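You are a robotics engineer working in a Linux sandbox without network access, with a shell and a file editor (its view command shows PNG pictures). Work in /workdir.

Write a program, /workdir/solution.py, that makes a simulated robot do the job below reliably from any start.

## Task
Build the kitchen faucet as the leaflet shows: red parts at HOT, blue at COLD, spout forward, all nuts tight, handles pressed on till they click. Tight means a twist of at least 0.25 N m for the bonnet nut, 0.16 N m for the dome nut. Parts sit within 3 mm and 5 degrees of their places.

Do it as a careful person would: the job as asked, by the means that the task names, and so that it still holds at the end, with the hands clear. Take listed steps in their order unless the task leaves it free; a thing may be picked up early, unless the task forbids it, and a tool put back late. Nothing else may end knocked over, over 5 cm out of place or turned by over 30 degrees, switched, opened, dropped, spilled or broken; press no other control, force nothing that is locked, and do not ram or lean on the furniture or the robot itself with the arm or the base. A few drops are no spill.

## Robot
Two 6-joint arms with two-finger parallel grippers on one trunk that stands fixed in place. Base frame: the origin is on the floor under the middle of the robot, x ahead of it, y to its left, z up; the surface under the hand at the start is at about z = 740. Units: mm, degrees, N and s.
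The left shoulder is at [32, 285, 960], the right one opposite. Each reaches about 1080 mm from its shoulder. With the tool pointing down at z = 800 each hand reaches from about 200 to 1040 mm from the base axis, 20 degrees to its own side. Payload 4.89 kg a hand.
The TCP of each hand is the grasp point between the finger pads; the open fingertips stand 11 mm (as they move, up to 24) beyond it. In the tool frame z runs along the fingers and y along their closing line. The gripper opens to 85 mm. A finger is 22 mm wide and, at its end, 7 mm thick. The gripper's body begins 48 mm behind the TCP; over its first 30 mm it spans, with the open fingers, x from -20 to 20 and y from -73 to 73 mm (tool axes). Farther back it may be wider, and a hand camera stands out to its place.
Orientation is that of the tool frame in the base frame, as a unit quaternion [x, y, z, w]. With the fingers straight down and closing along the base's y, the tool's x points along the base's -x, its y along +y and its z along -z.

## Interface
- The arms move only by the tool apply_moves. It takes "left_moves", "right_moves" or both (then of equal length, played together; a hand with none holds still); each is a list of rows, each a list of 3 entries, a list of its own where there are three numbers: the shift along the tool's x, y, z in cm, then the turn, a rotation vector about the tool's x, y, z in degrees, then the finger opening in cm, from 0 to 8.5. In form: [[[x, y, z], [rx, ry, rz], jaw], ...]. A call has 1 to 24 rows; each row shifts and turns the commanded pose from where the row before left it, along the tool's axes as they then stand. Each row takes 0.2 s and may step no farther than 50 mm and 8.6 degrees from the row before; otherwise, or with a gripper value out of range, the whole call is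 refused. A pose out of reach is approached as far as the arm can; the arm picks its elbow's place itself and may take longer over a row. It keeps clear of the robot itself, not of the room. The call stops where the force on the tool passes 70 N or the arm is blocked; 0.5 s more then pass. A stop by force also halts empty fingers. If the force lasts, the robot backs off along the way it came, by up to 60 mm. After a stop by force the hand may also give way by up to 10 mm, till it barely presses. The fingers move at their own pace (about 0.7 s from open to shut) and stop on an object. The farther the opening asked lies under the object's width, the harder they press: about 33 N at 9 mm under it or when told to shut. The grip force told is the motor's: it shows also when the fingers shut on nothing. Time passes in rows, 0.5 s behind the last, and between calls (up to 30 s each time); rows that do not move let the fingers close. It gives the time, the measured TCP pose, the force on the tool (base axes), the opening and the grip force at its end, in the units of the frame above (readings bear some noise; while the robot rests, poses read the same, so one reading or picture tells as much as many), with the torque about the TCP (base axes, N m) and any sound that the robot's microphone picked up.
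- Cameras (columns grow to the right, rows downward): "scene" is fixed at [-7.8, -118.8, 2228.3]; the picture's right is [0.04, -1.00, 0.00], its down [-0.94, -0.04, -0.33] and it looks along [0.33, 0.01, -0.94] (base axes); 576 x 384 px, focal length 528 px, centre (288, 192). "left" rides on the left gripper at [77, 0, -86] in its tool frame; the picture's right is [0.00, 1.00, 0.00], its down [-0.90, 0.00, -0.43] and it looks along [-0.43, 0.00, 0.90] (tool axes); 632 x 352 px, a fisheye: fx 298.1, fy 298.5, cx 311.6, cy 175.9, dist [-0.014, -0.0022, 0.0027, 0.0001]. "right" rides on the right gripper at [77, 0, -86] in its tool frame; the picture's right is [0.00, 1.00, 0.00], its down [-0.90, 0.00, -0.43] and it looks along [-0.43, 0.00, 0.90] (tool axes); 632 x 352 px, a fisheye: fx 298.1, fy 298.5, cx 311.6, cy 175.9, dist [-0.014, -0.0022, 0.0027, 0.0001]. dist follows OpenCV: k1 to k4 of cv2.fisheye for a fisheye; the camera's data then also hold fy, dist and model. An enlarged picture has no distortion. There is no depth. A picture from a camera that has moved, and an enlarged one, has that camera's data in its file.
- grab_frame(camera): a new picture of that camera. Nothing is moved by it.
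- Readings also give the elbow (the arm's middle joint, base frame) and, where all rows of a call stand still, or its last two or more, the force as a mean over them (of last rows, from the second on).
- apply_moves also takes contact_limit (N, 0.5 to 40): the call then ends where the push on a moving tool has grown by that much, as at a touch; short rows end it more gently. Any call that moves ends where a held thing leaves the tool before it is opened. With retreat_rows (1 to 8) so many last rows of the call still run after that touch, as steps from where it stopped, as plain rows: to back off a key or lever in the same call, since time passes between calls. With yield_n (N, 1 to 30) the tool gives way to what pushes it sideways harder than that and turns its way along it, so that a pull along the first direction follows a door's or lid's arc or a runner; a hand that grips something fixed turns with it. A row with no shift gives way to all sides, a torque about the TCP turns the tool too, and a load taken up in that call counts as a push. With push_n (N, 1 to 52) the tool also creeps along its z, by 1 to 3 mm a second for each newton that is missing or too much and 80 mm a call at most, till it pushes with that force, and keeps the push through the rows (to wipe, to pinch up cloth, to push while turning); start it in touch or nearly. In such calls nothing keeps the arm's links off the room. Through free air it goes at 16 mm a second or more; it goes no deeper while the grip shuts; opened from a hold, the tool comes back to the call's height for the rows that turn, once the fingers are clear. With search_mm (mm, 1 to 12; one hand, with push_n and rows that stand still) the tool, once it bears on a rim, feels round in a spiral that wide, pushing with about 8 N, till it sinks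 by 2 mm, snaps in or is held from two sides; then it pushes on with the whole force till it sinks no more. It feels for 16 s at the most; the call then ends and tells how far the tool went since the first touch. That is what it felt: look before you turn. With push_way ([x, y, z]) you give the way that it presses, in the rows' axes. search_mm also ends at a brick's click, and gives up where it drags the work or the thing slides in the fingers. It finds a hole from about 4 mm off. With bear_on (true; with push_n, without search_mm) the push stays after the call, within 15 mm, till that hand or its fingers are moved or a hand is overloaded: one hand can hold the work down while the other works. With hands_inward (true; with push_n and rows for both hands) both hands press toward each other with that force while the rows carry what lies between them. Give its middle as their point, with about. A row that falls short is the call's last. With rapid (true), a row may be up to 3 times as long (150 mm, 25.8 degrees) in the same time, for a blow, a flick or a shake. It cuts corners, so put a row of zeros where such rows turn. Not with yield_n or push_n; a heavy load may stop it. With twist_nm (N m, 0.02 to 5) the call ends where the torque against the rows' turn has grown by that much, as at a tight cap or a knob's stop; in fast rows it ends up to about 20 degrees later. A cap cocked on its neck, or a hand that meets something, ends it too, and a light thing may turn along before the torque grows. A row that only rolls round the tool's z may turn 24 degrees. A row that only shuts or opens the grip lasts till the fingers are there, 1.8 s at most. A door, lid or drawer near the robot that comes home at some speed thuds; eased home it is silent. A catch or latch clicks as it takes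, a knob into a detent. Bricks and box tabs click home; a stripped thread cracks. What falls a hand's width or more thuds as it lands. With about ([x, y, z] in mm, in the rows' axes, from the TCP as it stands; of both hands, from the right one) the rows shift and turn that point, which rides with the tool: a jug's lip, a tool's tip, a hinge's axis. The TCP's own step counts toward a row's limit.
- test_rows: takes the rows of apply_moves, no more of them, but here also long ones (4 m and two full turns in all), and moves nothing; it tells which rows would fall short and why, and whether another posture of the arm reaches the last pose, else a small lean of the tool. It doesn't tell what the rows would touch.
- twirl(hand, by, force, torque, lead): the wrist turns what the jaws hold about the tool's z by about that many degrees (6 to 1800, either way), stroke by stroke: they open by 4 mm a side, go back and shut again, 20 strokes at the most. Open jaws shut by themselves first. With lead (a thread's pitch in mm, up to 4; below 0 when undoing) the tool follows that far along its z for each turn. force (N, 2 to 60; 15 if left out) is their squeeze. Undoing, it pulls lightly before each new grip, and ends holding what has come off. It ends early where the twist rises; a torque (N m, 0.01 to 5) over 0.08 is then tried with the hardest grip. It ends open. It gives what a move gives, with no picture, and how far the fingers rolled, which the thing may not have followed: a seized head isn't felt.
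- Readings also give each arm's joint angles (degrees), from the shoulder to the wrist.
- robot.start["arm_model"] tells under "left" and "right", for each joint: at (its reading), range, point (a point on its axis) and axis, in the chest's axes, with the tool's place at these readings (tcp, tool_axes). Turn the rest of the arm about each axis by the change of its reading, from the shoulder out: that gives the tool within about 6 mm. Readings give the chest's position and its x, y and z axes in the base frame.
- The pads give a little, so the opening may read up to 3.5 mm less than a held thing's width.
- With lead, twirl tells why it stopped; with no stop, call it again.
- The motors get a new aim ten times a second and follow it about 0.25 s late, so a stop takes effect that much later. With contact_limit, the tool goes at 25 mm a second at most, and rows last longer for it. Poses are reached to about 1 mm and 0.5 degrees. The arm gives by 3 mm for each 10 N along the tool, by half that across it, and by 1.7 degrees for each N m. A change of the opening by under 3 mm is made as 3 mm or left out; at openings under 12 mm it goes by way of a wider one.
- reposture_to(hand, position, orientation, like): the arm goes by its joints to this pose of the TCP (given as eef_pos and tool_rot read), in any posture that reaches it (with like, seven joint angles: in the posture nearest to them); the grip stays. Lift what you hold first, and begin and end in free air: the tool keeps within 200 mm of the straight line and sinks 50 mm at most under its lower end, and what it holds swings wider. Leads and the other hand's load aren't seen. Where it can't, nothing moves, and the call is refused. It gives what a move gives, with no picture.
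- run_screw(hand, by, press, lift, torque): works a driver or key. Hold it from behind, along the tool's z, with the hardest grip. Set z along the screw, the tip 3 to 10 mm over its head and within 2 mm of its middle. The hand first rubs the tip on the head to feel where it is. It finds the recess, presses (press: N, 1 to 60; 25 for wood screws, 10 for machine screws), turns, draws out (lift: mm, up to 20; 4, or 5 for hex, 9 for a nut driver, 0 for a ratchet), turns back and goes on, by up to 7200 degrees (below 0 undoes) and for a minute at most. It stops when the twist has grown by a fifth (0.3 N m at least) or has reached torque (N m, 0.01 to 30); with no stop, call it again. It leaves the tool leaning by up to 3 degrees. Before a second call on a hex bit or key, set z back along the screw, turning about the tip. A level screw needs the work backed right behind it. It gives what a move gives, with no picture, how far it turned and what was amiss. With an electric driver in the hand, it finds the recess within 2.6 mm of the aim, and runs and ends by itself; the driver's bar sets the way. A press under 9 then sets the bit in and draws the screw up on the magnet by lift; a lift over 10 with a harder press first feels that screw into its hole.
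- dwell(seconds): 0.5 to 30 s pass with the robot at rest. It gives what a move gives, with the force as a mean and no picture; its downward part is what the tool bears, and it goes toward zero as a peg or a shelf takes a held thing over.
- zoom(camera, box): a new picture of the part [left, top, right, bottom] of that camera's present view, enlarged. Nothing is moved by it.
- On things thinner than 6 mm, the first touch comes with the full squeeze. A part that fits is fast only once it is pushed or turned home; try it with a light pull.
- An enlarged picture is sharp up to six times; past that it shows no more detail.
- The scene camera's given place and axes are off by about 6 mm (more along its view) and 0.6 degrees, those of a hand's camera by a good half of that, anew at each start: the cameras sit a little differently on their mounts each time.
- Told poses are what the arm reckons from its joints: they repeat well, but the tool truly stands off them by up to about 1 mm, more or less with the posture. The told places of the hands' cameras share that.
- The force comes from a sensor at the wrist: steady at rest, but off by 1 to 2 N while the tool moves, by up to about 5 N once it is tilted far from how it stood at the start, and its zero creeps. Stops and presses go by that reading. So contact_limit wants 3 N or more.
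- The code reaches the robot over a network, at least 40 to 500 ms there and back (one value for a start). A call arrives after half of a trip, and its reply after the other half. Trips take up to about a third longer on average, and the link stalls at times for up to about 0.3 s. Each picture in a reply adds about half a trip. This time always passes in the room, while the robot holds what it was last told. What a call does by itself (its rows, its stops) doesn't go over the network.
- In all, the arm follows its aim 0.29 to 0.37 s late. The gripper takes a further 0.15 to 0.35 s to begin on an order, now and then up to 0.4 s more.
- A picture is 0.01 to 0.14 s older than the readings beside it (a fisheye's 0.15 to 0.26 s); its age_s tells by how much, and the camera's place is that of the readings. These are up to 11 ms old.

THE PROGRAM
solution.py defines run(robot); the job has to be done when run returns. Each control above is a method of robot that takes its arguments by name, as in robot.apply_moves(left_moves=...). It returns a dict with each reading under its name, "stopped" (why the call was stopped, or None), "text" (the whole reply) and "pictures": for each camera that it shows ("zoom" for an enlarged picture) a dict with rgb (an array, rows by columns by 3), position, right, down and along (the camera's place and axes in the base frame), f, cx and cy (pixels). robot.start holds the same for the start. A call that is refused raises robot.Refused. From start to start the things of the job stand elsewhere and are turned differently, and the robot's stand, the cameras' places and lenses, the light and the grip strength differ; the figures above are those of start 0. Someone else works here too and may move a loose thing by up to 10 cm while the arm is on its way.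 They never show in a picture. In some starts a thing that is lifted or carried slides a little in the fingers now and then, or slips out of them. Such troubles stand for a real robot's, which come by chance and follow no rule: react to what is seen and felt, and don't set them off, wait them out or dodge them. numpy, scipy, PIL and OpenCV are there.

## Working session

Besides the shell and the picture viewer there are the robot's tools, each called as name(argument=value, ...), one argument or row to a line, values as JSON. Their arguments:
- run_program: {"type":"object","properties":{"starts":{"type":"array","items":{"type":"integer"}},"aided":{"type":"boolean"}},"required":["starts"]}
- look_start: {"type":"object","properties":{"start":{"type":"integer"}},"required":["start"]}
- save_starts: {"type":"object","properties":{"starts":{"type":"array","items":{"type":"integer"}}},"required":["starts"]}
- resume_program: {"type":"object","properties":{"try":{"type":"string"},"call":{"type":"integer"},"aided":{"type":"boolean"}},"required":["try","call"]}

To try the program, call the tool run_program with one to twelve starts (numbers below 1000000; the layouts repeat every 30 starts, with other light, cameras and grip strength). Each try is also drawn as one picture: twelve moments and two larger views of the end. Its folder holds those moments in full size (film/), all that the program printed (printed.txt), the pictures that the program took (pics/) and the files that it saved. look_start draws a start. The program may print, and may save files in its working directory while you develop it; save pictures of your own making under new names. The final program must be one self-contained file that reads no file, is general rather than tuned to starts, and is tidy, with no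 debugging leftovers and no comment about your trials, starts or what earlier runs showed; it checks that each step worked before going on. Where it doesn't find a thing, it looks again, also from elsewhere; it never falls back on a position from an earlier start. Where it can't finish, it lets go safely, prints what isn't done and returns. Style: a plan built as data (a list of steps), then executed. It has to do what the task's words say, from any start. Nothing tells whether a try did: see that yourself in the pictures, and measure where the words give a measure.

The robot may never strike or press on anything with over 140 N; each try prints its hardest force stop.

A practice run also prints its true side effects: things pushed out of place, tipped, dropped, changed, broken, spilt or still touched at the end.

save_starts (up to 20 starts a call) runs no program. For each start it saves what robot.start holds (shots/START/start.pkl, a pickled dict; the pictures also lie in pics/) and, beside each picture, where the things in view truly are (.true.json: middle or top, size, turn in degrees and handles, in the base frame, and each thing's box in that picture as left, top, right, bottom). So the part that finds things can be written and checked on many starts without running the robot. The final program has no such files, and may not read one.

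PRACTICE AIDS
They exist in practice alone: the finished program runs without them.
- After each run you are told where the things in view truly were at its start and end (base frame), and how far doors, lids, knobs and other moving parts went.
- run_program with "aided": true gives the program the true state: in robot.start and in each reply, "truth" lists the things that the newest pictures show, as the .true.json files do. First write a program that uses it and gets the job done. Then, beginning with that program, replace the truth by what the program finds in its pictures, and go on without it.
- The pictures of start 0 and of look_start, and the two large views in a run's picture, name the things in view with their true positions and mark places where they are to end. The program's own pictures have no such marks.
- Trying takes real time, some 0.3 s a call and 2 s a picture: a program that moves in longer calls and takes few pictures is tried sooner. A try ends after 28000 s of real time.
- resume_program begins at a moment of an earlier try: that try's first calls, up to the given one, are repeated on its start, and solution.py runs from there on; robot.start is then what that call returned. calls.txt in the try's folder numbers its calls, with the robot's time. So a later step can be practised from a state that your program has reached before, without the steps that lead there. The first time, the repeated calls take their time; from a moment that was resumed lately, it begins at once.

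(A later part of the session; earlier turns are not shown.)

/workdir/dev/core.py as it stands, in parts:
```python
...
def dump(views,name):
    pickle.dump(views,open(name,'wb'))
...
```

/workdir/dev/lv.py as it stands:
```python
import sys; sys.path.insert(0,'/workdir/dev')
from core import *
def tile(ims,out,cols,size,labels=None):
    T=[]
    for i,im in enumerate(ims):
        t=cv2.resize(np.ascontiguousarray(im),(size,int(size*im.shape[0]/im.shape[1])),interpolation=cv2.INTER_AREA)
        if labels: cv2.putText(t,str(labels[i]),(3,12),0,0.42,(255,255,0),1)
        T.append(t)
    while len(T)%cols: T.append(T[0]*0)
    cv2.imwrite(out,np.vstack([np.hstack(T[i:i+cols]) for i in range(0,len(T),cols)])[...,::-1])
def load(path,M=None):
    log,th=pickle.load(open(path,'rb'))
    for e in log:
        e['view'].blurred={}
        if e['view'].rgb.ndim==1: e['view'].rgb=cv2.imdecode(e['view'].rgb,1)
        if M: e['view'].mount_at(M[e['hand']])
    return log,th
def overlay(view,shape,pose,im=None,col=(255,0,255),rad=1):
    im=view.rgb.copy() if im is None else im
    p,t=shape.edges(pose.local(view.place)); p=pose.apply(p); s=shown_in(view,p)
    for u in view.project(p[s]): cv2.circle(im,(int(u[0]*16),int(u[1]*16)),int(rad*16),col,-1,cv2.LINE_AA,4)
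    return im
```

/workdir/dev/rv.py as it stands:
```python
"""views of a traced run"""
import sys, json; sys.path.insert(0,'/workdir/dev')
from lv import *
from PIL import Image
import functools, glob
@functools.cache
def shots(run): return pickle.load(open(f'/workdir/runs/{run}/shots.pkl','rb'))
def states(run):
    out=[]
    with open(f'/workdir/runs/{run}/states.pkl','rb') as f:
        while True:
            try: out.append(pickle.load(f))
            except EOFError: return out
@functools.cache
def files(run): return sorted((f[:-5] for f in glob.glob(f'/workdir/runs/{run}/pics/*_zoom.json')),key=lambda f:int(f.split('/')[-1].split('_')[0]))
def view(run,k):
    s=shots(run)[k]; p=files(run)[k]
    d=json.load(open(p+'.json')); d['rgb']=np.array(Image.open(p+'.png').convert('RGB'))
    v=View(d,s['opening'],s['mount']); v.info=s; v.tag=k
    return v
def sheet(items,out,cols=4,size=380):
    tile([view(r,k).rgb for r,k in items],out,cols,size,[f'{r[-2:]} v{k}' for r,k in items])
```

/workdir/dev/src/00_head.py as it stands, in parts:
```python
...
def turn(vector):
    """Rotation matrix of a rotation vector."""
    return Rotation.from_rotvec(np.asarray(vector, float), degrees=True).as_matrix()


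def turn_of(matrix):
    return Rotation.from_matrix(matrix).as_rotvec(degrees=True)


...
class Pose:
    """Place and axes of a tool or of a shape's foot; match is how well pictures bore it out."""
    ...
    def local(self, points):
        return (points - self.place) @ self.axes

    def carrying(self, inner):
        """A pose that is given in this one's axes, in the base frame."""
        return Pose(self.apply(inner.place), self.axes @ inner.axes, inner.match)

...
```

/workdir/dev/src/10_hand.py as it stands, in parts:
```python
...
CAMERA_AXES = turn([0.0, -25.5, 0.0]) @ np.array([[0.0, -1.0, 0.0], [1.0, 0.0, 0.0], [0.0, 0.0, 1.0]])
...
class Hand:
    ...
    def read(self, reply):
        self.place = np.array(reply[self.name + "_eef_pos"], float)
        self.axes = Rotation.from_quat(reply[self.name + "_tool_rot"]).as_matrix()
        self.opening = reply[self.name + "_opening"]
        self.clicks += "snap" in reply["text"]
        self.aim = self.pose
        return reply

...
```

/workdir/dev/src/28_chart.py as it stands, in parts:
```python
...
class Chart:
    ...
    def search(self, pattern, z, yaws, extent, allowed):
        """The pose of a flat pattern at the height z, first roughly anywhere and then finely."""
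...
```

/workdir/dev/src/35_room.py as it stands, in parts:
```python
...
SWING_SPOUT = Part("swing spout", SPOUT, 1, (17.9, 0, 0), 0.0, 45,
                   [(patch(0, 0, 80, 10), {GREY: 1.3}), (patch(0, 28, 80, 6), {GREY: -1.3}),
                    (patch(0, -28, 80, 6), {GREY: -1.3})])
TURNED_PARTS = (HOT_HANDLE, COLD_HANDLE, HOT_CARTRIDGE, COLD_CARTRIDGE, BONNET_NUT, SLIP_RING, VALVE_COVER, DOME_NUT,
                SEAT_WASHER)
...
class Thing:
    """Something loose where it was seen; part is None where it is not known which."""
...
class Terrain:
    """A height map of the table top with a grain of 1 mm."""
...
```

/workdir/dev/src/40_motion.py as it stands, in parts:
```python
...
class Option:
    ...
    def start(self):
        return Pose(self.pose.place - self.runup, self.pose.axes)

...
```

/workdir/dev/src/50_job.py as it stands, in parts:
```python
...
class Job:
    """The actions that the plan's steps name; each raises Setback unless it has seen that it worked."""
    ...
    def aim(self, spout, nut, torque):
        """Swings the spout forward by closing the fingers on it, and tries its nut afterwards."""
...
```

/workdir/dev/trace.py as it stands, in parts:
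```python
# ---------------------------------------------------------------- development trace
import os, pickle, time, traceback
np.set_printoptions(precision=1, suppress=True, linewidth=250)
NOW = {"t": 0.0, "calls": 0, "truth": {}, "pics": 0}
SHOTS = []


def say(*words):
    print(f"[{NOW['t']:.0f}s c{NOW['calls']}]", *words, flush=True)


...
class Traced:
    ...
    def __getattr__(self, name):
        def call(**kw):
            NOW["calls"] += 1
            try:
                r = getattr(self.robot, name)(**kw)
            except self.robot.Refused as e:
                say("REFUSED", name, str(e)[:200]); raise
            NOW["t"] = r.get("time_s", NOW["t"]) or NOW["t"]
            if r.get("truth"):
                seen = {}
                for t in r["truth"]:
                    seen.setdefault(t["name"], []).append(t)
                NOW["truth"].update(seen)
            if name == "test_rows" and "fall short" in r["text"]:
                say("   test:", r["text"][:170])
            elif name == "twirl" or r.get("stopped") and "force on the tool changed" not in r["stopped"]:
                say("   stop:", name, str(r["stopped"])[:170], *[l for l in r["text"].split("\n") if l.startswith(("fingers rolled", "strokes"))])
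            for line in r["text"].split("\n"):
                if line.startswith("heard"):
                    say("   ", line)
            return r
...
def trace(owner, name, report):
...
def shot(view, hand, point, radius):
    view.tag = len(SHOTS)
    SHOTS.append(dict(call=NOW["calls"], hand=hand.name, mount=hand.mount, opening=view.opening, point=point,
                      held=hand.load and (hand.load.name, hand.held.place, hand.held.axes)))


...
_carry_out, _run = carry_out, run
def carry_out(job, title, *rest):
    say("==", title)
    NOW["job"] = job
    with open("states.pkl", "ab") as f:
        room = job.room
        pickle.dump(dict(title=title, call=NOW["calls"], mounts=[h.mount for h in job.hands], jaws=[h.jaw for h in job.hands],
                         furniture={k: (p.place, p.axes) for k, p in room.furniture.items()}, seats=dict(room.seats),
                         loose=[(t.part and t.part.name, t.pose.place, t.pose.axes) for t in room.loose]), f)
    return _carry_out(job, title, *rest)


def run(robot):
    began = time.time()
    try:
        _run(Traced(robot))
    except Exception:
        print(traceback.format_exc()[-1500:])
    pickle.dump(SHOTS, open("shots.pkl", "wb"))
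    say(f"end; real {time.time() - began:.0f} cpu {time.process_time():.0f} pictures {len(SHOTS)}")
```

```bash
cd /workdir && g(){ grep -v ' chart body' runs/018_start$1/printed.txt | cut -c1-150 | sed -n "/== $2/,/== $3/p" | grep -v -E "${4:-xxx}" | head -${5:-40}; echo ======; }; g 38 'mount the valve cover at HOT' 'mount the valve cover at COLD' 'watch|search|inspect' 32; g 34 'mount the hot handle' 'press' 'search|inspect' 50;  g 40 'mount the valve cover at HOT' 'mount the valve cover at COLD' 'watch|search' 12
```

```text
[1242s c680] == mount the valve cover at HOT
[1256s c687]    fit [776.8 294.7 740.6] tilt 0.0 m 0.83 v187,188 
[1265s c691]   straddle left [776.9 294.7 740.5] tilt 0.0 m 0.85 tool [777.1 294.3 777. ] yaw -60 tilt 0 jaw 63 v189 
[1267s c693]   grasp open 49.3 held [ 0.8  0.3 35. ] m 0.80 slant 0 able ['left', 'right'] 
[1274s c698]   seat [699.3 115.7 804.7] yaw -71 v191 
[1286s c703]   lower STUCK [699.1 114.7 792.2] 
[1294s c709]   lower STUCK [699.  115.3 792.4] 
[1302s c715]   lower STUCK [699.8 115.6 792.1] 
[1310s c721]   lower STUCK [697.7 115.3 792.1] 
[1317s c727]   lower STUCK [698.5 116.3 792.3] 
[1325s c733]   lower STUCK [698.5 114.4 792.1] 
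[1333s c739]   lower STUCK [699.8 115.8 792.1] 
[1342s c745]   lower STUCK [698.2 114.4 792. ] 
[1350s c751]   lower STUCK [699.2 114.  792. ] 
[1362s c761]   lower STUCK [698.3 116.  792.1] 
mount the valve cover at HOT: the valve cover does not go onto its seat
[1376s c768]   set down [516.8 175.  740. ] tilt 0.0 m 0.00 tool tilt 0 yaw -60 
[1449s c816]    fit [695.8 119.2 785.3] tilt 0.0 m 0.27 v216,217 
[1449s c816]   sits False true [517.0, 174.0, 758.0] tilt 0 
[1468s c824]    fit [517.4 175.4 740.2] tilt 0.0 m 0.86 v218,219 
[1476s c828]   straddle left [517.5 175.4 740.6] tilt 0.0 m 0.86 tool [516.6 174.  778.4] yaw -60 tilt 0 jaw 63 v220 
[1478s c830]   grasp open 49.3 held [ 1.   0.2 36.3] m 0.83 slant 0 able ['left', 'right'] 
[1485s c835]   seat [699.5 115.6 804.7] yaw -101 v222 
[1496s c840]   lower STUCK [699.5 115.1 792.3] 
[1505s c846]   lower STUCK [699.5 115.1 792.2] 
[1513s c852]   lower STUCK [700.3 115.4 792.1] 
[1521s c858]   lower STUCK [698.4 115.9 792.4] 
[1529s c864]   lower STUCK [699.2 116.1 792.3] 
[1537s c870]   lower STUCK [699.  114.6 792.1] 
[1545s c876]   lower STUCK [699.9 116.  792.2] 
[1553s c882]   lower STUCK [698.4 114.6 792.2] 
[1561s c888]   lower STUCK [700.2 114.5 792.1] 
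======
[915s c367] == mount the hot handle at HOT
[923s c373]    fit [ 352.6 -157.7  739.6] tilt 0.0 m 0.79 v104,105 
[931s c377]   straddle right [ 352.6 -157.7  739.7] tilt 0.0 m 0.81 tool [ 353.1 -158.4  769.1] yaw -30 tilt 1 jaw 59 v106 
[934s c379]   grasp open 43.5 held [ 1.1  0.1 29.6] m 0.80 slant 0 able ['left', 'right'] 
[942s c384]   seat [592.7  63.6 800. ] yaw -13 v108 
[944s c386]    watch [593.   62.9 847.5] tilt 0.2 m 0.79 held [ 1.1  0.1 29.6] v109 
[949s c389]   lower STUCK [593.2  62.7 845.1] 
[953s c392]    watch [593.4  62.7 848.2] tilt 0.1 m 0.80 held [ 1.   0.1 29.6] v110 
[955s c394]    watch [592.7  64.2 847.7] tilt 0.4 m 0.78 held [ 1.   0.1 29.6] v111 
[960s c397]   lower STUCK [592.5  63.7 845. ] 
[963s c400]    watch [593.9  63.2 847.8] tilt 0.1 m 0.79 held [ 1.   0.1 29.6] v112 
[968s c403]   lower STUCK [593.4  63.3 845. ] 
[972s c406]    watch [592.4  63.7 847.9] tilt 0.1 m 0.76 held [ 1.   0.1 29.6] v113 
[977s c409]   lower STUCK [592.1  63.3 844.9] 
[980s c412]    watch [592.1  64.6 848.1] tilt 0.1 m 0.77 held [ 1.   0.1 29.6] v114 
[985s c415]   lower STUCK [592.6  64.  844.9] 
[988s c418]    watch [592.7  63.3 847.6] tilt 0.1 m 0.79 held [ 1.   0.1 29.6] v115 
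[993s c421]   lower STUCK [592.1  62.4 844.7] 
[997s c424]    watch [593.9  64.5 847.4] tilt 0.1 m 0.79 held [ 0.9  0.1 29.6] v116 
[1002s c427]   lower STUCK [593.8  63.9 844.7] 
[1005s c430]    watch [591.9  62.8 847.5] tilt 0.1 m 0.78 held [ 0.9  0.1 29.6] v117 
[1010s c433]   lower STUCK [591.1  61.5 844.7] 
[1014s c436]    watch [593.6  62.1 847.6] tilt 0.1 m 0.78 held [ 0.9  0.1 29.6] v118 
[1019s c439]   lower STUCK [593.4  61.9 844.7] 
[1022s c442]    watch [591.1  64.5 847.3] tilt 0.4 m 0.78 held [ 0.9  0.1 29.6] v119 
[1027s c445]   lower STUCK [591.3  63.8 844.6] 
mount the hot handle at HOT: the hot handle does not go onto its seat
[1042s c454]   set down [553.5 223.6 740. ] tilt 0.0 m 0.00 tool tilt 1 yaw -0 
[1121s c501]    fit [591.3  69.6 829.5] tilt 0.0 m 0.57 v132,133 
[1121s c501]   sits False true [553.0, 224.0, 753.0] tilt 0 
[1141s c509]    fit [553.7 224.1 739.7] tilt 0.0 m 0.63 v134,135 
[1156s c513]   straddle left [553.6 224.  768.1] tilt 179.4 m 0.72 tool [564.6 230.4 765. ] yaw 27 tilt 50 jaw 59 v136 
[1158s c515]   grasp open 43.5 held [11.   0.4  8.2] m 0.80 slant 130 able ['left', 'right'] 
[1171s c520]   set down [552.1 225.  761.8] tilt 90.0 m 0.80 tool tilt 40 yaw 20 
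[1179s c526]    fit [552.3 226.  762.4] tilt 90.1 m 0.69 v138,139 
[1190s c530]   straddle left [552.3 226.  762.6] tilt 89.9 m 0.73 tool [577.1 236.  773.3] yaw 21 tilt 50 jaw 59 v140 
[1192s c532]   grasp open 44.5 held [ 9.6  0.3 27.9] m 0.66 slant 40 able ['left', 'right'] 
[1205s c537]   set down [576.6 235.6 740. ] tilt 0.0 m 0.00 tool tilt 40 yaw 20 
[1213s c543]    fit [578.  235.9 737.5] tilt 0.0 m 0.64 v142,143 
[1225s c547]   straddle left [577.9 235.7 765.9] tilt 179.8 m 0.92 tool [581.7 245.4 765.4] yaw 67 tilt 50 jaw 59 v144 
[1228s c549]   grasp open 44.5 held [7.4 0.4 8. ] m 0.93 slant 130 able ['left', 'right'] 
[1241s c554]   set down [571.  237.  762.2] tilt 89.8 m 0.93 tool tilt 40 yaw 40 
[1249s c560]    fit [574.5 233.7 762.8] tilt 89.7 m 0.86 v146,147 
[1259s c564]   straddle left [574.5 233.7 762.9] tilt 89.7 m 0.87 tool [593.4 249.9 773.3] yaw 40 tilt 50 jaw 59 v148 
[1261s c566]   grasp open 44.2 held [ 8.5  0.5 26. ] m 0.80 slant 40 able ['left', 'right'] 
[1274s c571]   set down [593.2 249.5 740. ] tilt 0.0 m 0.00 tool tilt 40 yaw 20 
mount the hot handle at HOT: the hot handle is not gripped straight
[1351s c620]    fit [591.4  70.1 830.8] tilt 3.1 m 0.61 v162,163 
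[1351s c620]   sits False true [594.0, 249.0, 753.0] tilt 0 
[1372s c628]    fit [595.  249.8 740.4] tilt 0.0 m 0.68 v164,165 
======
[699s c308] == mount the valve cover at HOT
[709s c314]    fit [501.3 459.5 740.3] tilt 0.0 m 0.87 v88,89 
[709s c314]   inspect true [501.0, 460.0, 758.0] tilt 0 
mount the valve cover at HOT: the fingers are stopped short of the valve cover
[792s c368]    fit [551.4 123.5 794.5] tilt 0.0 m 0.29 v103,104 
[792s c368]   sits False true [452.0, 418.0, 758.0] tilt 0 
[811s c376]    fit [452.5 417.1 740.4] tilt 0.0 m 0.90 v105,106 
[811s c376]   inspect true [452.0, 418.0, 758.0] tilt 0 
[819s c380]   straddle left [452.5 417.2 740.5] tilt 0.0 m 0.89 tool [452.5 417.8 776.8] yaw -30 tilt 0 jaw 63 v107 
[822s c382]   grasp open 49.6 held [ 0.8 -0.1 36.3] m 0.88 slant 0 able ['left', 'right'] 
[830s c387]   seat [548.9 115.6 804.7] yaw -77 v109 
[840s c391]   lower ok [548.4 115.9 790.9] 
======
```

```bash
cd /workdir && python3 -c "
import sys; sys.path.insert(0,'dev')
from rv import *
sheet([('018_start34',k) for k in (104,134,135,138,142,143,146,147)]+[('018_start37',k) for k in (176,177)]+[('018_start38',k) for k in (192,193)],'/tmp/a.png',4,370)
"
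```

```text
(no output)
```

View /tmp/a.png

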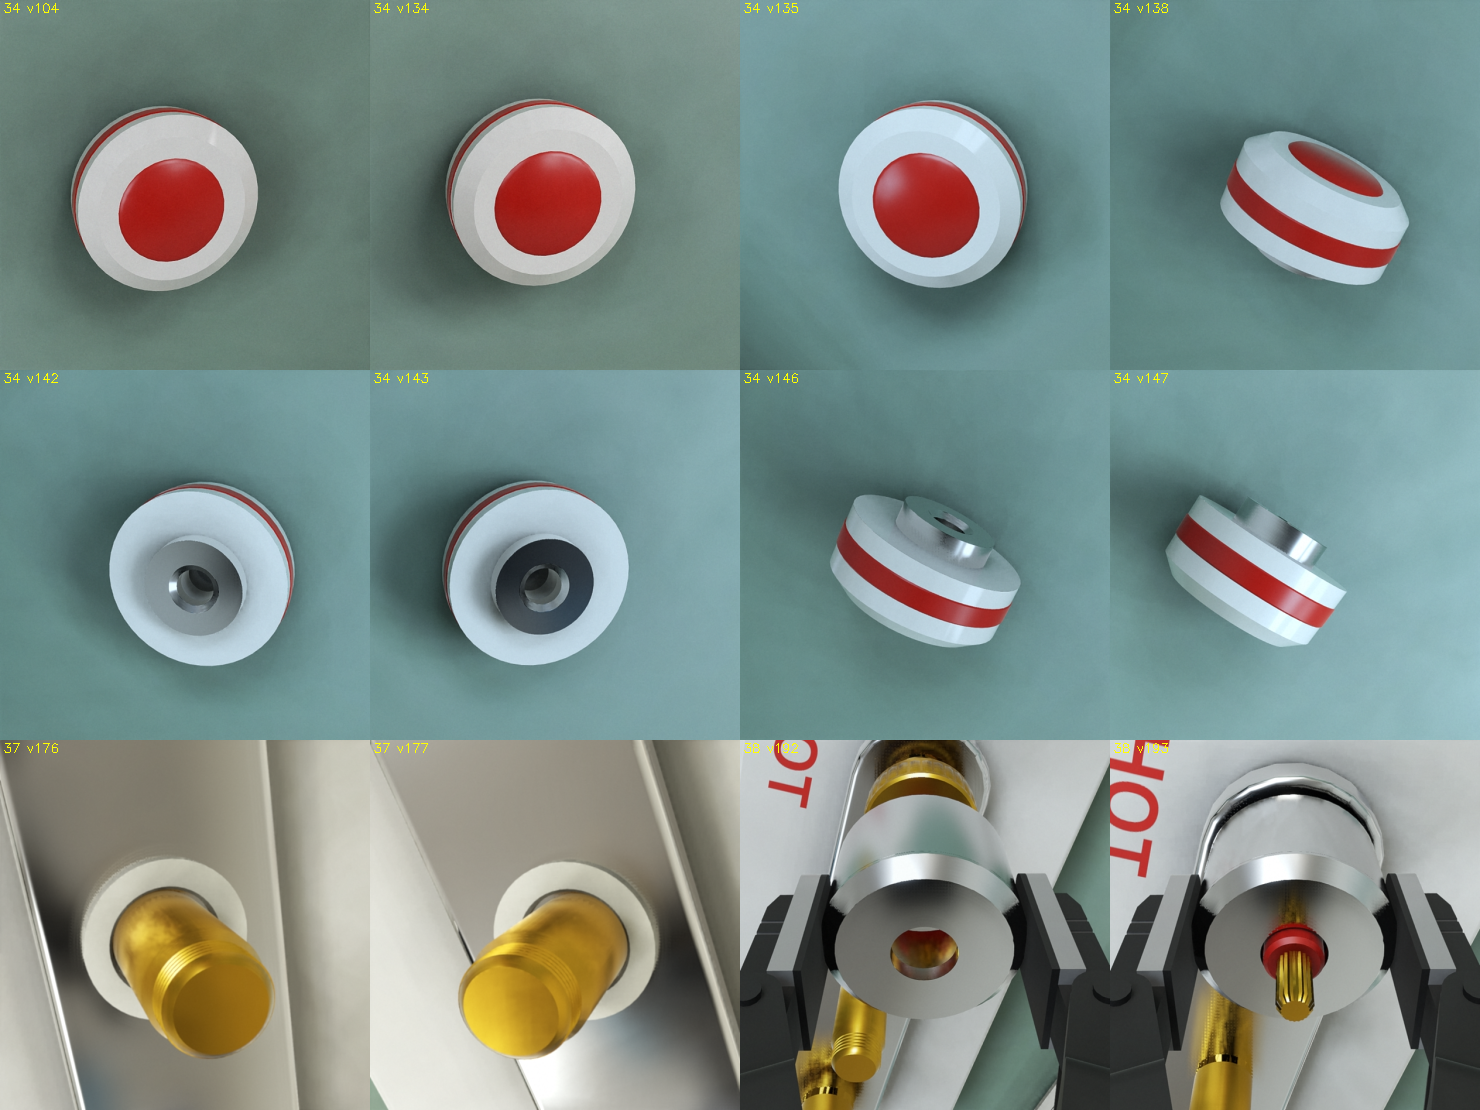

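```bash
cd /workdir && g(){ grep -v ' chart body' runs/018_start$1/printed.txt | cut -c1-150 | sed -n "/== $2/,/== $3/p" | grep -v -E "${4:-xxx}" | ${6:-head} -${5:-40}; echo ======; }; g 33 'mount the swing' 'mount the slip' xxx 24; g 40 'mount the swing' 'mount the slip' xxx 22 tail; g 34 'mount the swing' 'mount the slip' xxx 26 tail; grep -h -E 'straddle.*(jaw 32|jaw 25)' runs/018_start*/printed.txt | cut -c1-120 | awk '{print $10,$11}' | tr '\n' ' '
```

```text
[952s c502] == mount the swing spout at POST
[965s c510]    fit [ 551.8 -395.1  757.7] tilt 16.2 m 0.41 v139,140 
[965s c510]   inspect true [521.0, -477.0, 775.0] tilt 17 
[978s c515]   straddle right [ 551.3 -395.3  758.6] tilt 16.0 m 0.15 tool [ 529.8 -460.1  779.7] yaw -107 tilt 16 jaw 32 v141 
[980s c517]   grasp open 18.0 held [59.8  1.3 38.8] m 0.41 slant 1 able ['left', 'right'] 
[998s c524]   seat [515.6 -50.3 790. ] yaw -180 v143 
[1001s c526]    watch [515.1 -52.1 840.4] tilt 5.4 m 0.75 held [58.8  2.8 39.9] v144 
[1003s c528]    watch [516.2 -50.  841.6] tilt 1.2 m 0.76 held [59.3  2.4 39.6] v145 
[1012s c533]   lower ok [514.5 -51.4 793.5] 
[1023s c541]    swing [515.7 -49.  794.1] tilt 2.1 m 0.43 off -4.1 v146,147 
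[1023s c541]   sits True true [435.0, -44.0, 830.0] tilt 3 
[1023s c541] == mount the slip ring at POST
======
[1814s c993]   set down [592.5 264.8 750.5] tilt 11.0 m 0.62 tool tilt 10 yaw 180 
[1889s c1040]    swing [547.   17.3 794.3] tilt 3.4 m 0.15 off -45.9 v269,270 
[1889s c1040]   sits False true [507.0, 263.0, 766.0] tilt 12 
[1905s c1047]    fit [592.9 263.7 743.7] tilt 10.9 m 0.60 v271,272 
[1905s c1047]   inspect true [507.0, 263.0, 766.0] tilt 12 
[1925s c1053]   straddle right [592.6 264.  744.5] tilt 11.2 m 0.23 tool [526.  262.6 772.3] yaw 180 tilt 11 jaw 32 v273 
[1926s c1055]   grasp open 18.1 held [59.6 -1.4 39.6] m 0.68 slant 1 able ['left', 'right'] 
mount the swing spout at POST: the POST seat is not seen where it was
[1949s c1068]   set down [599.6 267.2 750.8] tilt 11.0 m 0.68 tool tilt 11 yaw 180 
[2024s c1115]    swing [546.1  17.6 795.4] tilt 3.7 m 0.16 off -46.2 v288,289 
[2024s c1115]   sits False true [515.0, 265.0, 766.0] tilt 12 
[2039s c1122]    fit [601.9 264.6 743.2] tilt 12.4 m 0.54 v290,291 
[2039s c1122]   inspect true [515.0, 265.0, 766.0] tilt 12 
[2059s c1128]   straddle right [601.1 264.4 744.3] tilt 12.9 m 0.23 tool [533.8 264.7 769.5] yaw -179 tilt 13 jaw 32 v292 
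[2061s c1130]   grasp open 18.1 held [59.2  1.2 39.3] m 0.63 slant 1 able ['left', 'right'] 
[2069s c1135]   seat [545.  16. 790.] yaw 178 v294 
[2072s c1137]    watch [544.1  16.4 837.9] tilt 2.3 m 0.88 held [57.8  0.4 42.2] v295 
[2074s c1139]    watch [545.5  15.6 841.2] tilt 0.1 m 0.89 held [57.8  0.4 42.2] v296 
[2083s c1142]   lower ok [544.3  15.9 794. ] 
[2094s c1150]    swing [545.3  15.2 793.1] tilt 1.4 m 0.57 off -0.2 v297,298 
[2094s c1150]   sits True true [465.0, 20.0, 829.0] tilt 3 
[2094s c1150] == mount the slip ring at POST
======
[2122s c1113]   lower STUCK [605.6 -26.4 831.2] 
[2126s c1116]    watch [595.4 -25.1 832.6] tilt 7.7 m 0.63 held [48.7 -2.5 31.5] v296 
[2128s c1118]    watch [602.  -29.4 828.9] tilt 3.0 m 0.66 held [46.7  2.8 36.4] v297 
[2130s c1120]    watch [602.9 -25.1 827.4] tilt 2.9 m 0.68 held [44.3  4.1 43.2] v298 
[2138s c1124]   lower STUCK [603.7 -24.5 810.8] 
mount the swing spout at POST: the swing spout does not go onto its seat
[2156s c1133]   set down [ 410.8 -352.4  752.7] tilt 10.9 m 0.68 tool tilt 16 yaw 100 
[2225s c1179]    swing [594.9 -30.  795.1] tilt 0.9 m 0.23 off 42.8 v311,312 
[2225s c1179]   sits False true [402.0, -282.0, 766.0] tilt 12 
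[2235s c1185]    fit [ 415.7 -365.7  741.2] tilt 12.5 m 0.56 v313,314 
[2235s c1185]   inspect true [402.0, -282.0, 766.0] tilt 12 
[2247s c1189]   straddle right [ 414.7 -365.3  740.8] tilt 11.3 m 0.26 tool [ 404.8 -298.9  770.5] yaw 98 tilt 13 jaw 32 v315 
[2249s c1191]   grasp open 17.9 held [59.5 -0.5 43.7] m 0.88 slant 2 able ['left', 'right'] 
[2257s c1196]   seat [593.4 -25.  790. ] yaw -178 v317 
[2260s c1198]    watch [593.4 -24.9 840.7] tilt 1.0 m 0.93 held [59.3 -0.3 43.2] v318 
[2278s c1209]   lower STUCK [593.1 -26.1 801.5] 
[2282s c1212]    watch [598.1 -31.7 807.8] tilt 5.4 m 0.51 held [63.8  5.7 39.8] v319 
[2284s c1214]    watch [591.1 -27.7 805.1] tilt 1.7 m 0.51 held [61.9  7.6 40.3] v320 
[2286s c1216]    watch [593.1 -25.6 807.3] tilt 1.7 m 0.55 held [61.6  8.2 38.2] v321 
[2290s c1218]   lower ok [592.5 -25.2 794.4] 
[2301s c1226]    swing [594.1 -25.4 797.9] tilt 2.3 m 0.39 off -4.2 v322,323 
[2301s c1226]   sits False true [513.0, -19.0, 809.0] tilt 41 
mount the swing spout at POST: the swing spout does not sit right
[2379s c1275]    swing [599.1 -29.8 795.2] tilt 2.0 m 0.38 off -10.9 v336,337 
[2379s c1275]   sits True true [513.0, -19.0, 809.0] tilt 41 
[2379s c1275] == mount the slip ring at POST
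======
16.0 m 4.1 m 11.8 m tilt 11.7 11.3 m 22.0 m m 0.22 m 0.22 9.6 m m 0.20 6.8 m 11.4 m m 0.22 m 0.22 13.6 m 10.5 m m 0.23 m 0.20 m 0.26 m 0.23 m 0.23 
```

```bash
cd /workdir && python3 -c "
import sys; sys.path.insert(0,'dev')
from rv import *
import re
I=[]
for s,n in ((35,2),(38,2),(40,1),(33,1)):
    ks=[int(re.search(r' v(\d+)',l)[1]) for l in open(f'runs/018_start{s}/printed.txt') if 'straddle' in l and 'jaw 32' in l]
    I+=[(f'018_start{s}',k) for k in ks[:n]]
sheet([('018_start31',171),('018_start31',172)]+I,'/tmp/a.png',4,380)
"; grep -E 'fit|inspect' runs/018_start31/printed.txt | tail -2
```

```text
[1596s c782]    fit [ 440.4 -289.9  759.8] tilt 18.0 m 0.54 v219,220 
[1596s c782]   inspect true [359.0, -317.0, 775.0] tilt 17 
```

View /tmp/a.png

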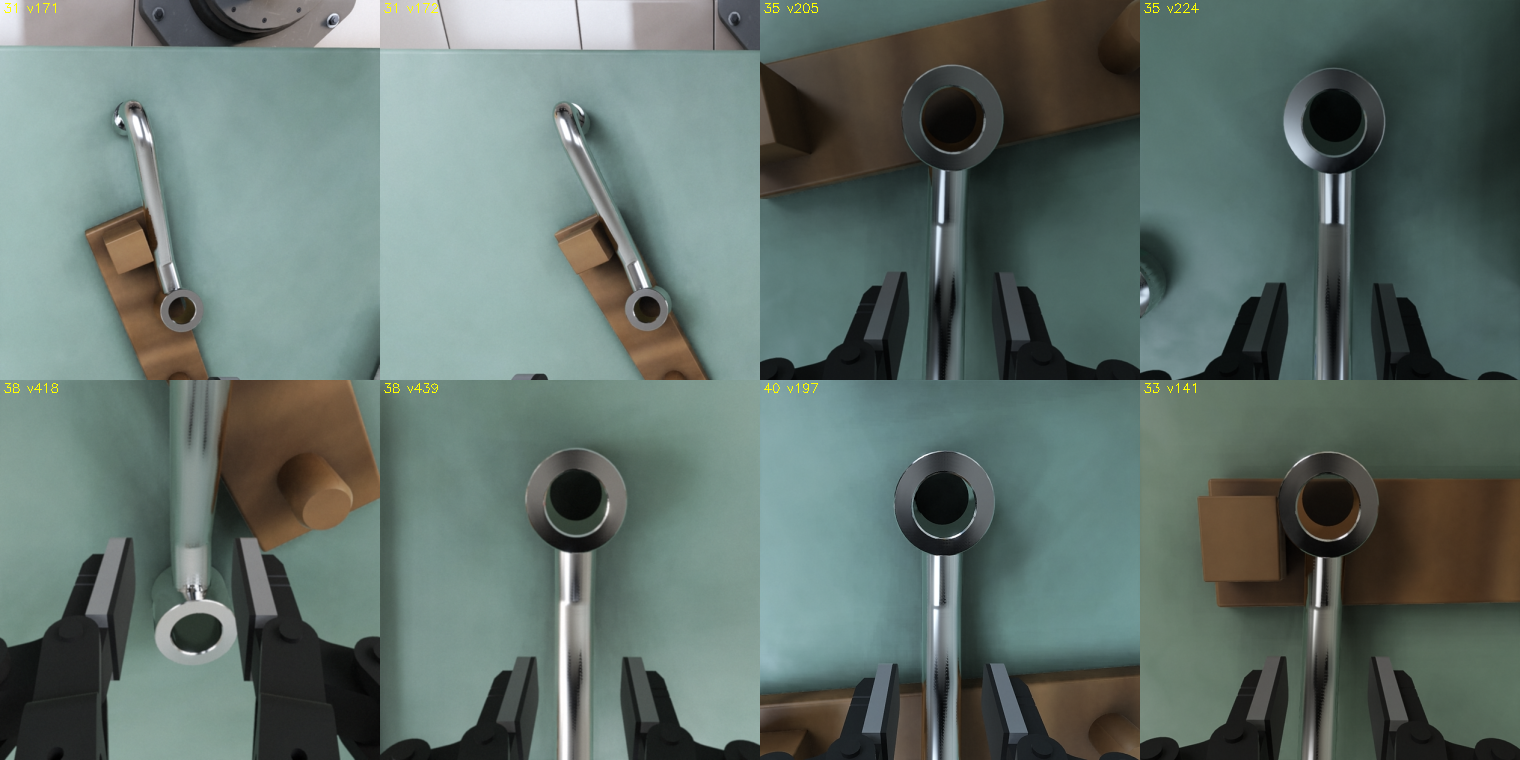

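```bash
cd /workdir && cp -r dev/src /tmp/src_bak2 && cat dev/build.py dev/edit.py && python3 - <<'EOF'
import json
d=json.load(open('runs/018_start32/pics/000_left.json')); print(d)
import pickle,glob
p=sorted(glob.glob('shots/*/start.pkl'))
print(len(p))
for f in p[:4]:
    s=pickle.load(open(f,'rb')); print(s['arm_model']['left']['point'][0], s['arm_model']['right']['point'][0], s['chest position'])
EOF
cat > solution.py <<'EOF'
import numpy as np
def run(robot):
    def p(tag,r): print(tag, r.get('time_s'), r['left_eef_pos'], r['left_opening'], r['left_grasp_force'], r['left_wrist_force'], r['stopped'])
    p('start',robot.start)
    p('dwell',robot.dwell(seconds=1))
    p('shut',robot.apply_moves(left_moves=[[[0,0,0],[0,0,0],1.54]]))
    p('dwell',robot.dwell(seconds=1))
    robot.grab_frame(camera='left')
    p('open',robot.apply_moves(left_moves=[[[0,0,0],[0,0,0],3.3]]))
    for k in range(4):
        p('down',robot.apply_moves(left_moves=[[[0,0,0.1],[0,0,0],3.3]],contact_limit=6))
        p('dwell',robot.dwell(seconds=1))
        p('shut',robot.apply_moves(left_moves=[[[0,0,0],[0,0,0],1.54]]))
        p('open',robot.apply_moves(left_moves=[[[0,0,0],[0,0,0],3.3]]))
    p('up',robot.apply_moves(left_moves=[[[0,0,-2],[0,0,0],3.3]]*2))
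    p('dwell',robot.dwell(seconds=1))
    p('down',robot.apply_moves(left_moves=[[[0,0,0.3],[0,0,0],3.3]]*12,contact_limit=6))
    p('dwell',robot.dwell(seconds=1))
    p('down',robot.apply_moves(left_moves=[[[0,0,0.3],[0,0,0],3.3]]*12,contact_limit=6))
    p('dwell',robot.dwell(seconds=1))
EOF
```

```text
import glob, sys
text = "".join(open(f).read() for f in sorted(glob.glob("/workdir/dev/src/*.py")))
for extra in sys.argv[1:]:
    text += open(f"/workdir/dev/{extra}.py").read()
compile(text, "solution.py", "exec")
open("/workdir/solution.py", "w").write(text)
print(len(text.splitlines()), "lines")
def sub(p,*pairs):
    p=p if p.startswith('/') else '/workdir/dev/src/'+p; s=open(p).read()
    for a,b in pairs:
        assert s.count(a)==1,(p,a,s.count(a))
        s=s.replace(a,b)
    open(p,'w').write(s)
{'position': [500.2, 289.6, 1208.4], 'right': [-0.0011, 1.0, -0.0006], 'down': [0.9019, 0.0013, 0.4319], 'along': [0.4319, -0.0001, -0.9019], 'f': 298.1, 'cx': 311.6, 'cy': 175.9, 'fy': 298.5, 'dist': [-0.014, -0.0022, 0.0027, 0.0001], 'model': 'fisheye', 'age_s': 0.242}
20
[60.0, 420.0, 0.0] [60.0, -420.0, 0.0] [-0.1, -0.0, 959.8]
[60.0, 420.0, 0.0] [60.0, -420.0, 0.0] [-0.2, -0.0, 960.0]
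[60.0, 420.0, 0.0] [60.0, -420.0, 0.0] [0.2, -0.0, 960.0]
[60.0, 420.0, 0.0] [60.0, -420.0, 0.0] [-0.0, -0.1, 959.9]
```

resume_program(
  try="018_start32",
  call=100,
)

```text
start 32: the program ran to its end; ended at 197 s after 27 calls; force stops 1, the hardest at 70 N; side effects: none; picture: runs/019_start32/film.png
truly, at the start (base frame, mm): faucet body middle [544.0, 71.0, 789.0], turned -90.0 degrees; seat washer middle [451.0, 328.0, 743.0], turned -144.0 degrees; hot cartridge middle [363.0, -111.0, 763.0], turned -33.0 degrees; valve cover middle [578.0, 297.0, 758.0], turned -60.0 degrees; seat washer middle [337.0, 176.0, 743.0], turned 167.0 degrees; cold cartridge middle [323.0, 334.0, 763.0], turned -50.0 degrees; valve cover middle [342.0, -179.0, 758.0], turned -32.0 degrees; slip ring middle [370.0, 99.0, 757.0], turned -101.0 degrees; swing spout middle [551.0, -338.0, 766.0], turned -113.0 degrees; slip ring middle [357.0, 31.0, 757.0], turned -101.0 degrees; bonnet nut middle [423.0, 240.0, 747.0], turned -98.0 degrees; hot handle middle [343.0, -343.0, 753.0], turned 12.0 degrees; bonnet nut middle [498.0, -156.0, 747.0], turned -80.0 degrees; cold handle middle [322.0, 263.0, 753.0], turned 76.0 degrees; dome nut middle [562.0, 466.0, 751.0], turned 76.0 degrees; spout rest middle [616.0, -275.0, 763.0], turned -84.0 degrees
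truly, at the end (base frame, mm): faucet body middle [544.0, 71.0, 789.0], turned -90.0 degrees; seat washer middle [451.0, 328.0, 743.0], turned -144.0 degrees; hot cartridge middle [363.0, -111.0, 763.0], turned -33.0 degrees; valve cover middle [578.0, 297.0, 758.0], turned -60.0 degrees; seat washer middle [337.0, 176.0, 743.0], turned 167.0 degrees; cold cartridge middle [323.0, 334.0, 763.0], turned -50.0 degrees; valve cover middle [342.0, -179.0, 758.0], turned -32.0 degrees; slip ring middle [370.0, 99.0, 757.0], turned -101.0 degrees; swing spout middle [551.0, -338.0, 766.0], turned -113.0 degrees; slip ring middle [357.0, 31.0, 757.0], turned -101.0 degrees; bonnet nut middle [423.0, 240.0, 747.0], turned -98.0 degrees; hot handle middle [343.0, -343.0, 753.0], turned 12.0 degrees; bonnet nut middle [498.0, -156.0, 747.0], turned -80.0 degrees; cold handle middle [322.0, 263.0, 753.0], turned 76.0 degrees; dome nut middle [562.0, 466.0, 751.0], turned 76.0 degrees; washer board middle [363.0, 65.0, 747.0], turned -101.0 degrees
start 158.3 [329.4, 178.3, 770.2] 34.0 0.1 [0.1, 0.0, 0.9] None
dwell 159.9 [329.5, 178.2, 769.8] 34.0 0.1 [0.3, 0.2, 0.8] None
shut 161.2 [329.4, 178.2, 770.4] 12.8 0.0 [0.4, -0.6, 1.0] None
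dwell 162.8 [329.4, 178.2, 770.4] 16.0 0.1 [0.0, -0.5, 0.3] None
open 164.3 [329.4, 178.2, 770.4] 32.8 0.0 [0.1, -0.3, 0.2] None
down 165.2 [329.4, 178.2, 769.3] 32.8 0.0 [0.0, -0.6, 0.3] None
dwell 166.8 [329.4, 178.2, 769.4] 32.8 0.0 [-0.2, -0.2, 0.6] None
shut 168.2 [329.5, 178.4, 770.0] 14.8 0.1 [-0.1, 0.1, 2.4] None
open 169.5 [329.5, 178.1, 769.0] 33.1 0.0 [-0.3, -0.5, 0.5] None
down 170.4 [329.4, 178.3, 768.1] 33.1 0.2 [0.1, -0.2, 0.6] None
dwell 172.0 [329.4, 178.3, 768.1] 33.1 0.1 [0.1, 0.0, 0.4] None
shut 173.3 [329.8, 178.1, 769.7] 15.1 0.1 [-0.9, -0.6, 4.0] stopped in row 1 (left hand): the force on the tool passed its limit at 70 N (the readings are from after the stop); the commanded pose is now the measured one
open 175.4 [329.7, 178.1, 770.1] 33.1 0.0 [-0.2, -0.5, 0.0] None
down 176.4 [329.7, 178.1, 768.0] 33.1 0.0 [-0.2, -0.1, 0.8] None
dwell 178.0 [329.7, 178.1, 768.2] 33.1 0.0 [-0.3, -0.1, 0.2] None
shut 179.4 [329.8, 178.0, 767.3] 18.0 9.0 [0.4, -0.4, 0.4] None
open 180.7 [329.8, 178.0, 767.3] 33.1 0.1 [0.0, -0.1, 0.4] None
down 181.6 [329.8, 178.0, 767.3] 33.1 0.0 [0.3, -0.1, 0.4] None
dwell 183.2 [329.8, 178.0, 767.3] 33.1 0.1 [0.2, -0.1, 0.1] None
shut 184.6 [329.6, 178.0, 766.3] 18.0 8.2 [0.0, -0.6, 0.9] None
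open 185.9 [329.6, 178.0, 766.3] 33.7 0.0 [0.2, -0.4, 0.6] None
up 187.1 [329.3, 178.1, 806.4] 33.7 0.0 [-0.1, -0.4, -0.4] None
dwell 188.7 [329.2, 178.1, 806.1] 33.7 0.0 [-0.1, -0.1, -0.4] None
down 191.8 [329.2, 178.0, 770.6] 33.7 0.0 [0.2, 0.0, 0.3] None
dwell 193.4 [329.2, 178.0, 770.6] 33.7 0.0 [0.1, 0.0, 0.1] None
down 194.9 [329.1, 177.9, 763.3] 33.7 0.1 [0.5, -0.4, 0.7] stopped in row 5 (left hand): the force on the tool changed by as much as was asked; the commanded pose now lies on the row's line, as far along as the tool got
dwell 196.6 [329.0, 177.9, 763.3] 33.7 0.1 [0.6, -0.2, 0.5] None
```

```bash
cd /workdir && python3 -c "
import sys; sys.path.insert(0,'dev')
from rv import *
for f in sorted(glob.glob('shots/*/start.pkl'))[:20]:
    s=pickle.load(open(f,'rb')); o=[]
    for h in ('left','right'):
        P=Pose(np.array(s[h+'_eef_pos']),Rotation.from_quat(s[h+'_tool_rot']).as_matrix()); c=s['pictures'][h]
        o+=[P.local(np.array(c['position'])), turn_of((P.axes@CAMERA_AXES).T@np.array([c[k] for k in ('right','down','along')]).T), c['f']]
    print(f,*o)
for k in (32,49,66,83,101,118): print(view('018_start32',k).tool_place)
"; grep -h ' mount \[' runs/018_start*/printed.txt | cut -c1-70
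```

```text
shots/0/start.pkl [ 77.     0.43 -86.2 ] [-0.11  0.08 -0.01] 298.1 [ 76.83   0.15 -86.35] [-0.03 -0.02 -0.01] 298.1
shots/1/start.pkl [ 76.    0.3 -85.8] [ 0.01  0.08 -0.1 ] 298.1 [ 76.9    0.43 -85.9 ] [ 0.03 -0.02 -0.  ] 298.1
shots/10/start.pkl [ 76.4  -0.4 -85.5] [ 0.06 -0.02  0.05] 298.1 [ 76.3    0.15 -86.1 ] [ 0.02 -0.01  0.07] 298.1
shots/11/start.pkl [ 76.    0.3 -86. ] [-0.03  0.11 -0.04] 298.1 [ 76.63   0.58 -86.15] [0.01 0.07 0.03] 298.1
shots/12/start.pkl [ 76.    0.6 -86.1] [0.06 0.05 0.03] 298.1 [ 77.    0.  -86.6] [0.06 0.05 0.02] 298.1
shots/13/start.pkl [ 77.5   -0.24 -85.9 ] [-0.01 -0.07  0.04] 298.1 [ 76.9   -0.12 -86.3 ] [ 0.02 -0.05  0.03] 298.1
shots/14/start.pkl [ 76.53  -1.05 -86.05] [-0.03  0.03 -0.02] 298.1 [ 76.5  -0.3 -86.3] [ 0.01 -0.01 -0.02] 298.1
shots/15/start.pkl [ 76.5  -0.4 -85.9] [ 0.01  0.03 -0.06] 298.1 [ 76.5    0.05 -86.  ] [ 0.02  0.02 -0.06] 298.1
shots/16/start.pkl [ 76.3  -0.7 -85.8] [-0.11 -0.03 -0.1 ] 298.1 [ 76.5   0.2 -86. ] [-0.09 -0.07 -0.07] 298.1
shots/17/start.pkl [ 76.    0.2 -85.9] [ 0.   -0.04  0.17] 298.1 [ 76.6   0.1 -86.3] [ 0.02 -0.05  0.19] 298.1
shots/18/start.pkl [ 76.3  -0.3 -86. ] [ 0.04 -0.06 -0.08] 298.1 [ 76.8   0.1 -86.5] [ 0.06 -0.02 -0.05] 298.1
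shots/19/start.pkl [ 76.9   0.9 -85.8] [ 0.04  0.05 -0.05] 298.1 [ 77.    0.4 -86.3] [ 0.03  0.04 -0.01] 298.1
shots/2/start.pkl [ 76.8   -0.65 -85.9 ] [ 0.02  0.01 -0.17] 298.1 [ 76.7   0.1 -86.1] [ 0.04 -0.04 -0.08] 298.1
shots/3/start.pkl [ 76.9  -1.  -86. ] [-0.07  0.01 -0.05] 298.1 [ 76.6  -0.2 -86.1] [-0.02  0.01 -0.02] 298.1
shots/4/start.pkl [ 76.53  -0.8  -85.75] [ 0.06 -0.03  0.09] 298.1 [ 76.43  -0.39 -86.15] [-0.   -0.    0.04] 298.1
shots/5/start.pkl [ 76.57   0.45 -86.15] [0.03 0.11 0.06] 298.1 [ 76.9   0.4 -86.2] [0.06 0.02 0.1 ] 298.1
shots/6/start.pkl [ 76.8   0.5 -86.3] [-0.07  0.01 -0.03] 298.1 [ 76.9    0.37 -86.1 ] [-0.04  0.   -0.08] 298.1
shots/7/start.pkl [ 77.8   0.  -86. ] [-0.06 -0.03 -0.06] 298.1 [ 77.     0.07 -86.3 ] [-0.11 -0.05 -0.05] 298.1
shots/8/start.pkl [ 76.3   0.3 -86.1] [ 0.06 -0.11 -0.02] 298.1 [ 76.6   0.4 -86.1] [ 0.05 -0.11  0.05] 298.1
shots/9/start.pkl [ 76.5    0.58 -85.9 ] [ 0.02  0.08 -0.06] 298.1 [ 77.1    0.75 -85.8 ] [-0.02  0.05 -0.01] 298.1
[330.54 177.32 806.68]
[331.11 178.03 807.3 ]
[330.59 177.46 807.63]
[330.08 177.78 807.52]
[377.88 140.78 822.15]
[378.06 141.32 822.05]
[95s c63]   mount [ 16.  11. -22.  25.  34. -27.] from 9 
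[137s c89]   mount [-492. -318. 1044.  -21.   19.   -8.] from 9 
[100s c63]   mount [-134.  -56.  904.    6.   -5.   13.] from 9 
[143s c88]   mount [-231.  209.  305.  -57.  -33.  -19.] from 9 
[91s c63]   mount [ 369.  141. -998.    6.   25.  -41.] from 9 
[130s c88]   mount [-407.  145.  839.   10.   -4.    6.] from 9 
[86s c63]   mount [-512. -120.  456.    7.   11.  -13.] from 9 
[124s c89]   mount [-166.  107.   55.   25.  -39.   -9.] from 9 
[90s c63]   mount [  31. -178. -179.   -8.  -29.    8.] from 9 
[130s c89]   mount [130. -37. 313.  -5.  -3.  42.] from 9 
[95s c63]   mount [ 327. -208.  -99.   27.  -34.   -4.] from 9 
[137s c89]   mount [297. 300. -34.   7.  45. -39.] from 9 
[87s c63]   mount [-114. -235.    2.   27.  -37.  -30.] from 9 
[126s c88]   mount [-290.   66. -106.   34.   46.    1.] from 9 
[90s c63]   mount [-326.   28. -236.  -34.   37.    4.] from 9 
[129s c88]   mount [-86. 390. 446.  -3.  -9. -22.] from 9 
[86s c63]   mount [ 635. -157. -831.  -10.    7.   30.] from 9 
[124s c88]   mount [ 369.  180. -397.   38.  -12.   -7.] from 9 
[89s c63]   mount [-308.  222.  109.   -7.   -4.   25.] from 9 
[129s c89]   mount [-496.  103.  162.  -41.   38.   -2.] from 9 
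[89s c63]   mount [ 231.   70. -148.    8.   55.   15.] from 9 
[129s c89]   mount [ 256. -359.  153.   31.   21.   40.] from 9 
[92s c63]   mount [ 112. -403. -286.  -21.    9.  -28.] from 9 
[132s c89]   mount [-51.  60. 386.  -3.   3.   9.] from 9 
```

```bash
cd /workdir && python3 - <<'EOF'
import sys; sys.path.insert(0,'dev'); from edit import sub
sub('/workdir/dev/trace.py',
('''import os, pickle, time, traceback''','''import os, pickle, resource, time, traceback'''),
('''def say(*words):
    print(f"[{NOW['t']:.0f}s c{NOW['calls']}]", *words, flush=True)
''','''LOG, MOVES = open("log.txt", "w"), open("moves.txt", "w")
_print, SETBACKS = print, []


def say(*words):
    _print(f"[{NOW['t']:.0f}s c{NOW['calls']}]", *words, flush=True, file=LOG)


def print(*words):
    say("!!", *words)
    SETBACKS.append(str(words[0]))
'''),
('''            if r.get("truth"):''','''            for hand in getattr(NOW.get("job"), "hands", []):
                rows = kw.get(hand.name + "_moves")
                if name == "apply_moves" and rows or name == "twirl" and kw["hand"] == hand.name:
                    sent = hand.aim
                    for row in rows or []:
                        sent = sent.carrying(Pose(10 * np.array(row[0]), turn(row[1])))
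                    _print(NOW["calls"], r["time_s"], hand.name, len(rows or []), "aim", sent.place, "off", r[hand.name + "_eef_pos"] - sent.place,
                           "jaw", round(hand.jaw, 1), r[hand.name + "_opening"], "F", r[hand.name + "_wrist_force"], r[hand.name + "_grasp_force"],
                           {k: v for k, v in kw.items() if "moves" not in k} or "", (r["stopped"] or "")[:70], file=MOVES, flush=True)
            if r.get("truth"):'''),
('''    view.tag = len(SHOTS)
''','''    view.tag = len(SHOTS)
    _print(NOW["calls"], "view", view.tag, hand.name, "place", view.tool_place, "aim", hand.aim.place, file=MOVES, flush=True)
'''),
('''    say("==", title)
    NOW["job"] = job
''','''    NOW["job"], NOW["step"] = job, NOW.get("step", -1) + 1
    if RESUME and NOW["step"] < RESUME["step"]:
        if rest[0] is Job.mount:
            job.room.mounted.append(rest[1])
        return True
    if RESUME and NOW["step"] == RESUME["step"]:
        for hand, mount, jaw in zip(job.hands, RESUME["mounts"], RESUME["jaws"]):
            hand.mount, hand.jaw = mount, jaw
        job.room.furniture = {k: Pose(*p) for k, p in RESUME["furniture"].items()}
        job.room.seats = RESUME["seats"]
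        job.room.ground, job.room.inset = Terrain(RESUME["ground"]), Terrain(RESUME["inset"])
        parts = {p.name: p for p in TURNED_PARTS + (SWING_SPOUT,)}
        job.room.loose = [Thing(parts[n], Pose(p, a)) for n, p, a in RESUME["loose"] if n]
    if NOW["step"] >= STOP:
        return False
    say("==", title)
'''),
('''pickle.dump(dict(title=title, call=NOW["calls"],''','''pickle.dump(dict(title=title, step=NOW["step"], ground=room.ground.heights.astype(np.float16) if NOW["step"] == 4 else None,
                         inset=room.inset.heights.astype(np.float16) if NOW["step"] == 4 else None, call=NOW["calls"],'''),
('''    began = time.time()
    try:
        _run(Traced(robot))
    except Exception:
        print(traceback.format_exc()[-1500:])
''','''    global RESUME
    began = time.time()
    traced = Traced(robot)
    if "arm_model" not in robot.start:
        RESUME = pickle.load(open("/workdir/dev/resume.pkl", "rb"))
        traced.start = {**pickle.load(open("/workdir/shots/0/start.pkl", "rb")), **{k: v for k, v in robot.dwell(seconds=0.5).items() if k != "pictures"}}
        NOW["calls"] = RESUME["call"] + 1
    try:
        _run(traced)
    except Exception:
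        say(traceback.format_exc())
        _print(traceback.format_exc()[-700:])
'''),
('''    say(f"end; real {time.time() - began:.0f} cpu {time.process_time():.0f} pictures {len(SHOTS)}")''',
'''    _print(f"{len(SETBACKS) - 1} setbacks; {SETBACKS[-1][:60] if SETBACKS else ''}; real {time.time() - began:.0f} cpu {time.process_time():.0f} MB {resource.getrusage(0).ru_maxrss >> 10}")'''),
('SHOTS = []\n','SHOTS, RESUME, STOP = [], None, 99\n'))
EOF
cat > dev/build.py <<'EOF'
import glob, sys
text = "".join(open(f).read() for f in sorted(glob.glob("/workdir/dev/src/*.py")))
for extra in sys.argv[1:]:
    text += f"\n{extra}\n" if "=" in extra else open(f"/workdir/dev/{extra}.py").read()
compile(text, "solution.py", "exec")
open("/workdir/solution.py", "w").write(text)
print(len(text.splitlines()), "lines")
EOF
cat > dev/prep.py <<'EOF'
"""prep.py RUN STEP: writes resume.pkl, prints the call to resume from"""
import sys; sys.path.insert(0,'/workdir/dev')
from rv import *
st=states(sys.argv[1]); s=[x for x in st if x['step']==int(sys.argv[2])][0]; g=[x for x in st if x['step']==4][0]
s.update(ground=g['ground'],inset=g['inset']); pickle.dump(s,open('/workdir/dev/resume.pkl','wb')); print(s['title'],'call',s['call'])
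EOF
python3 dev/build.py trace STOP=5 ATTEMPTS=1
```

```text
1832 lines
```

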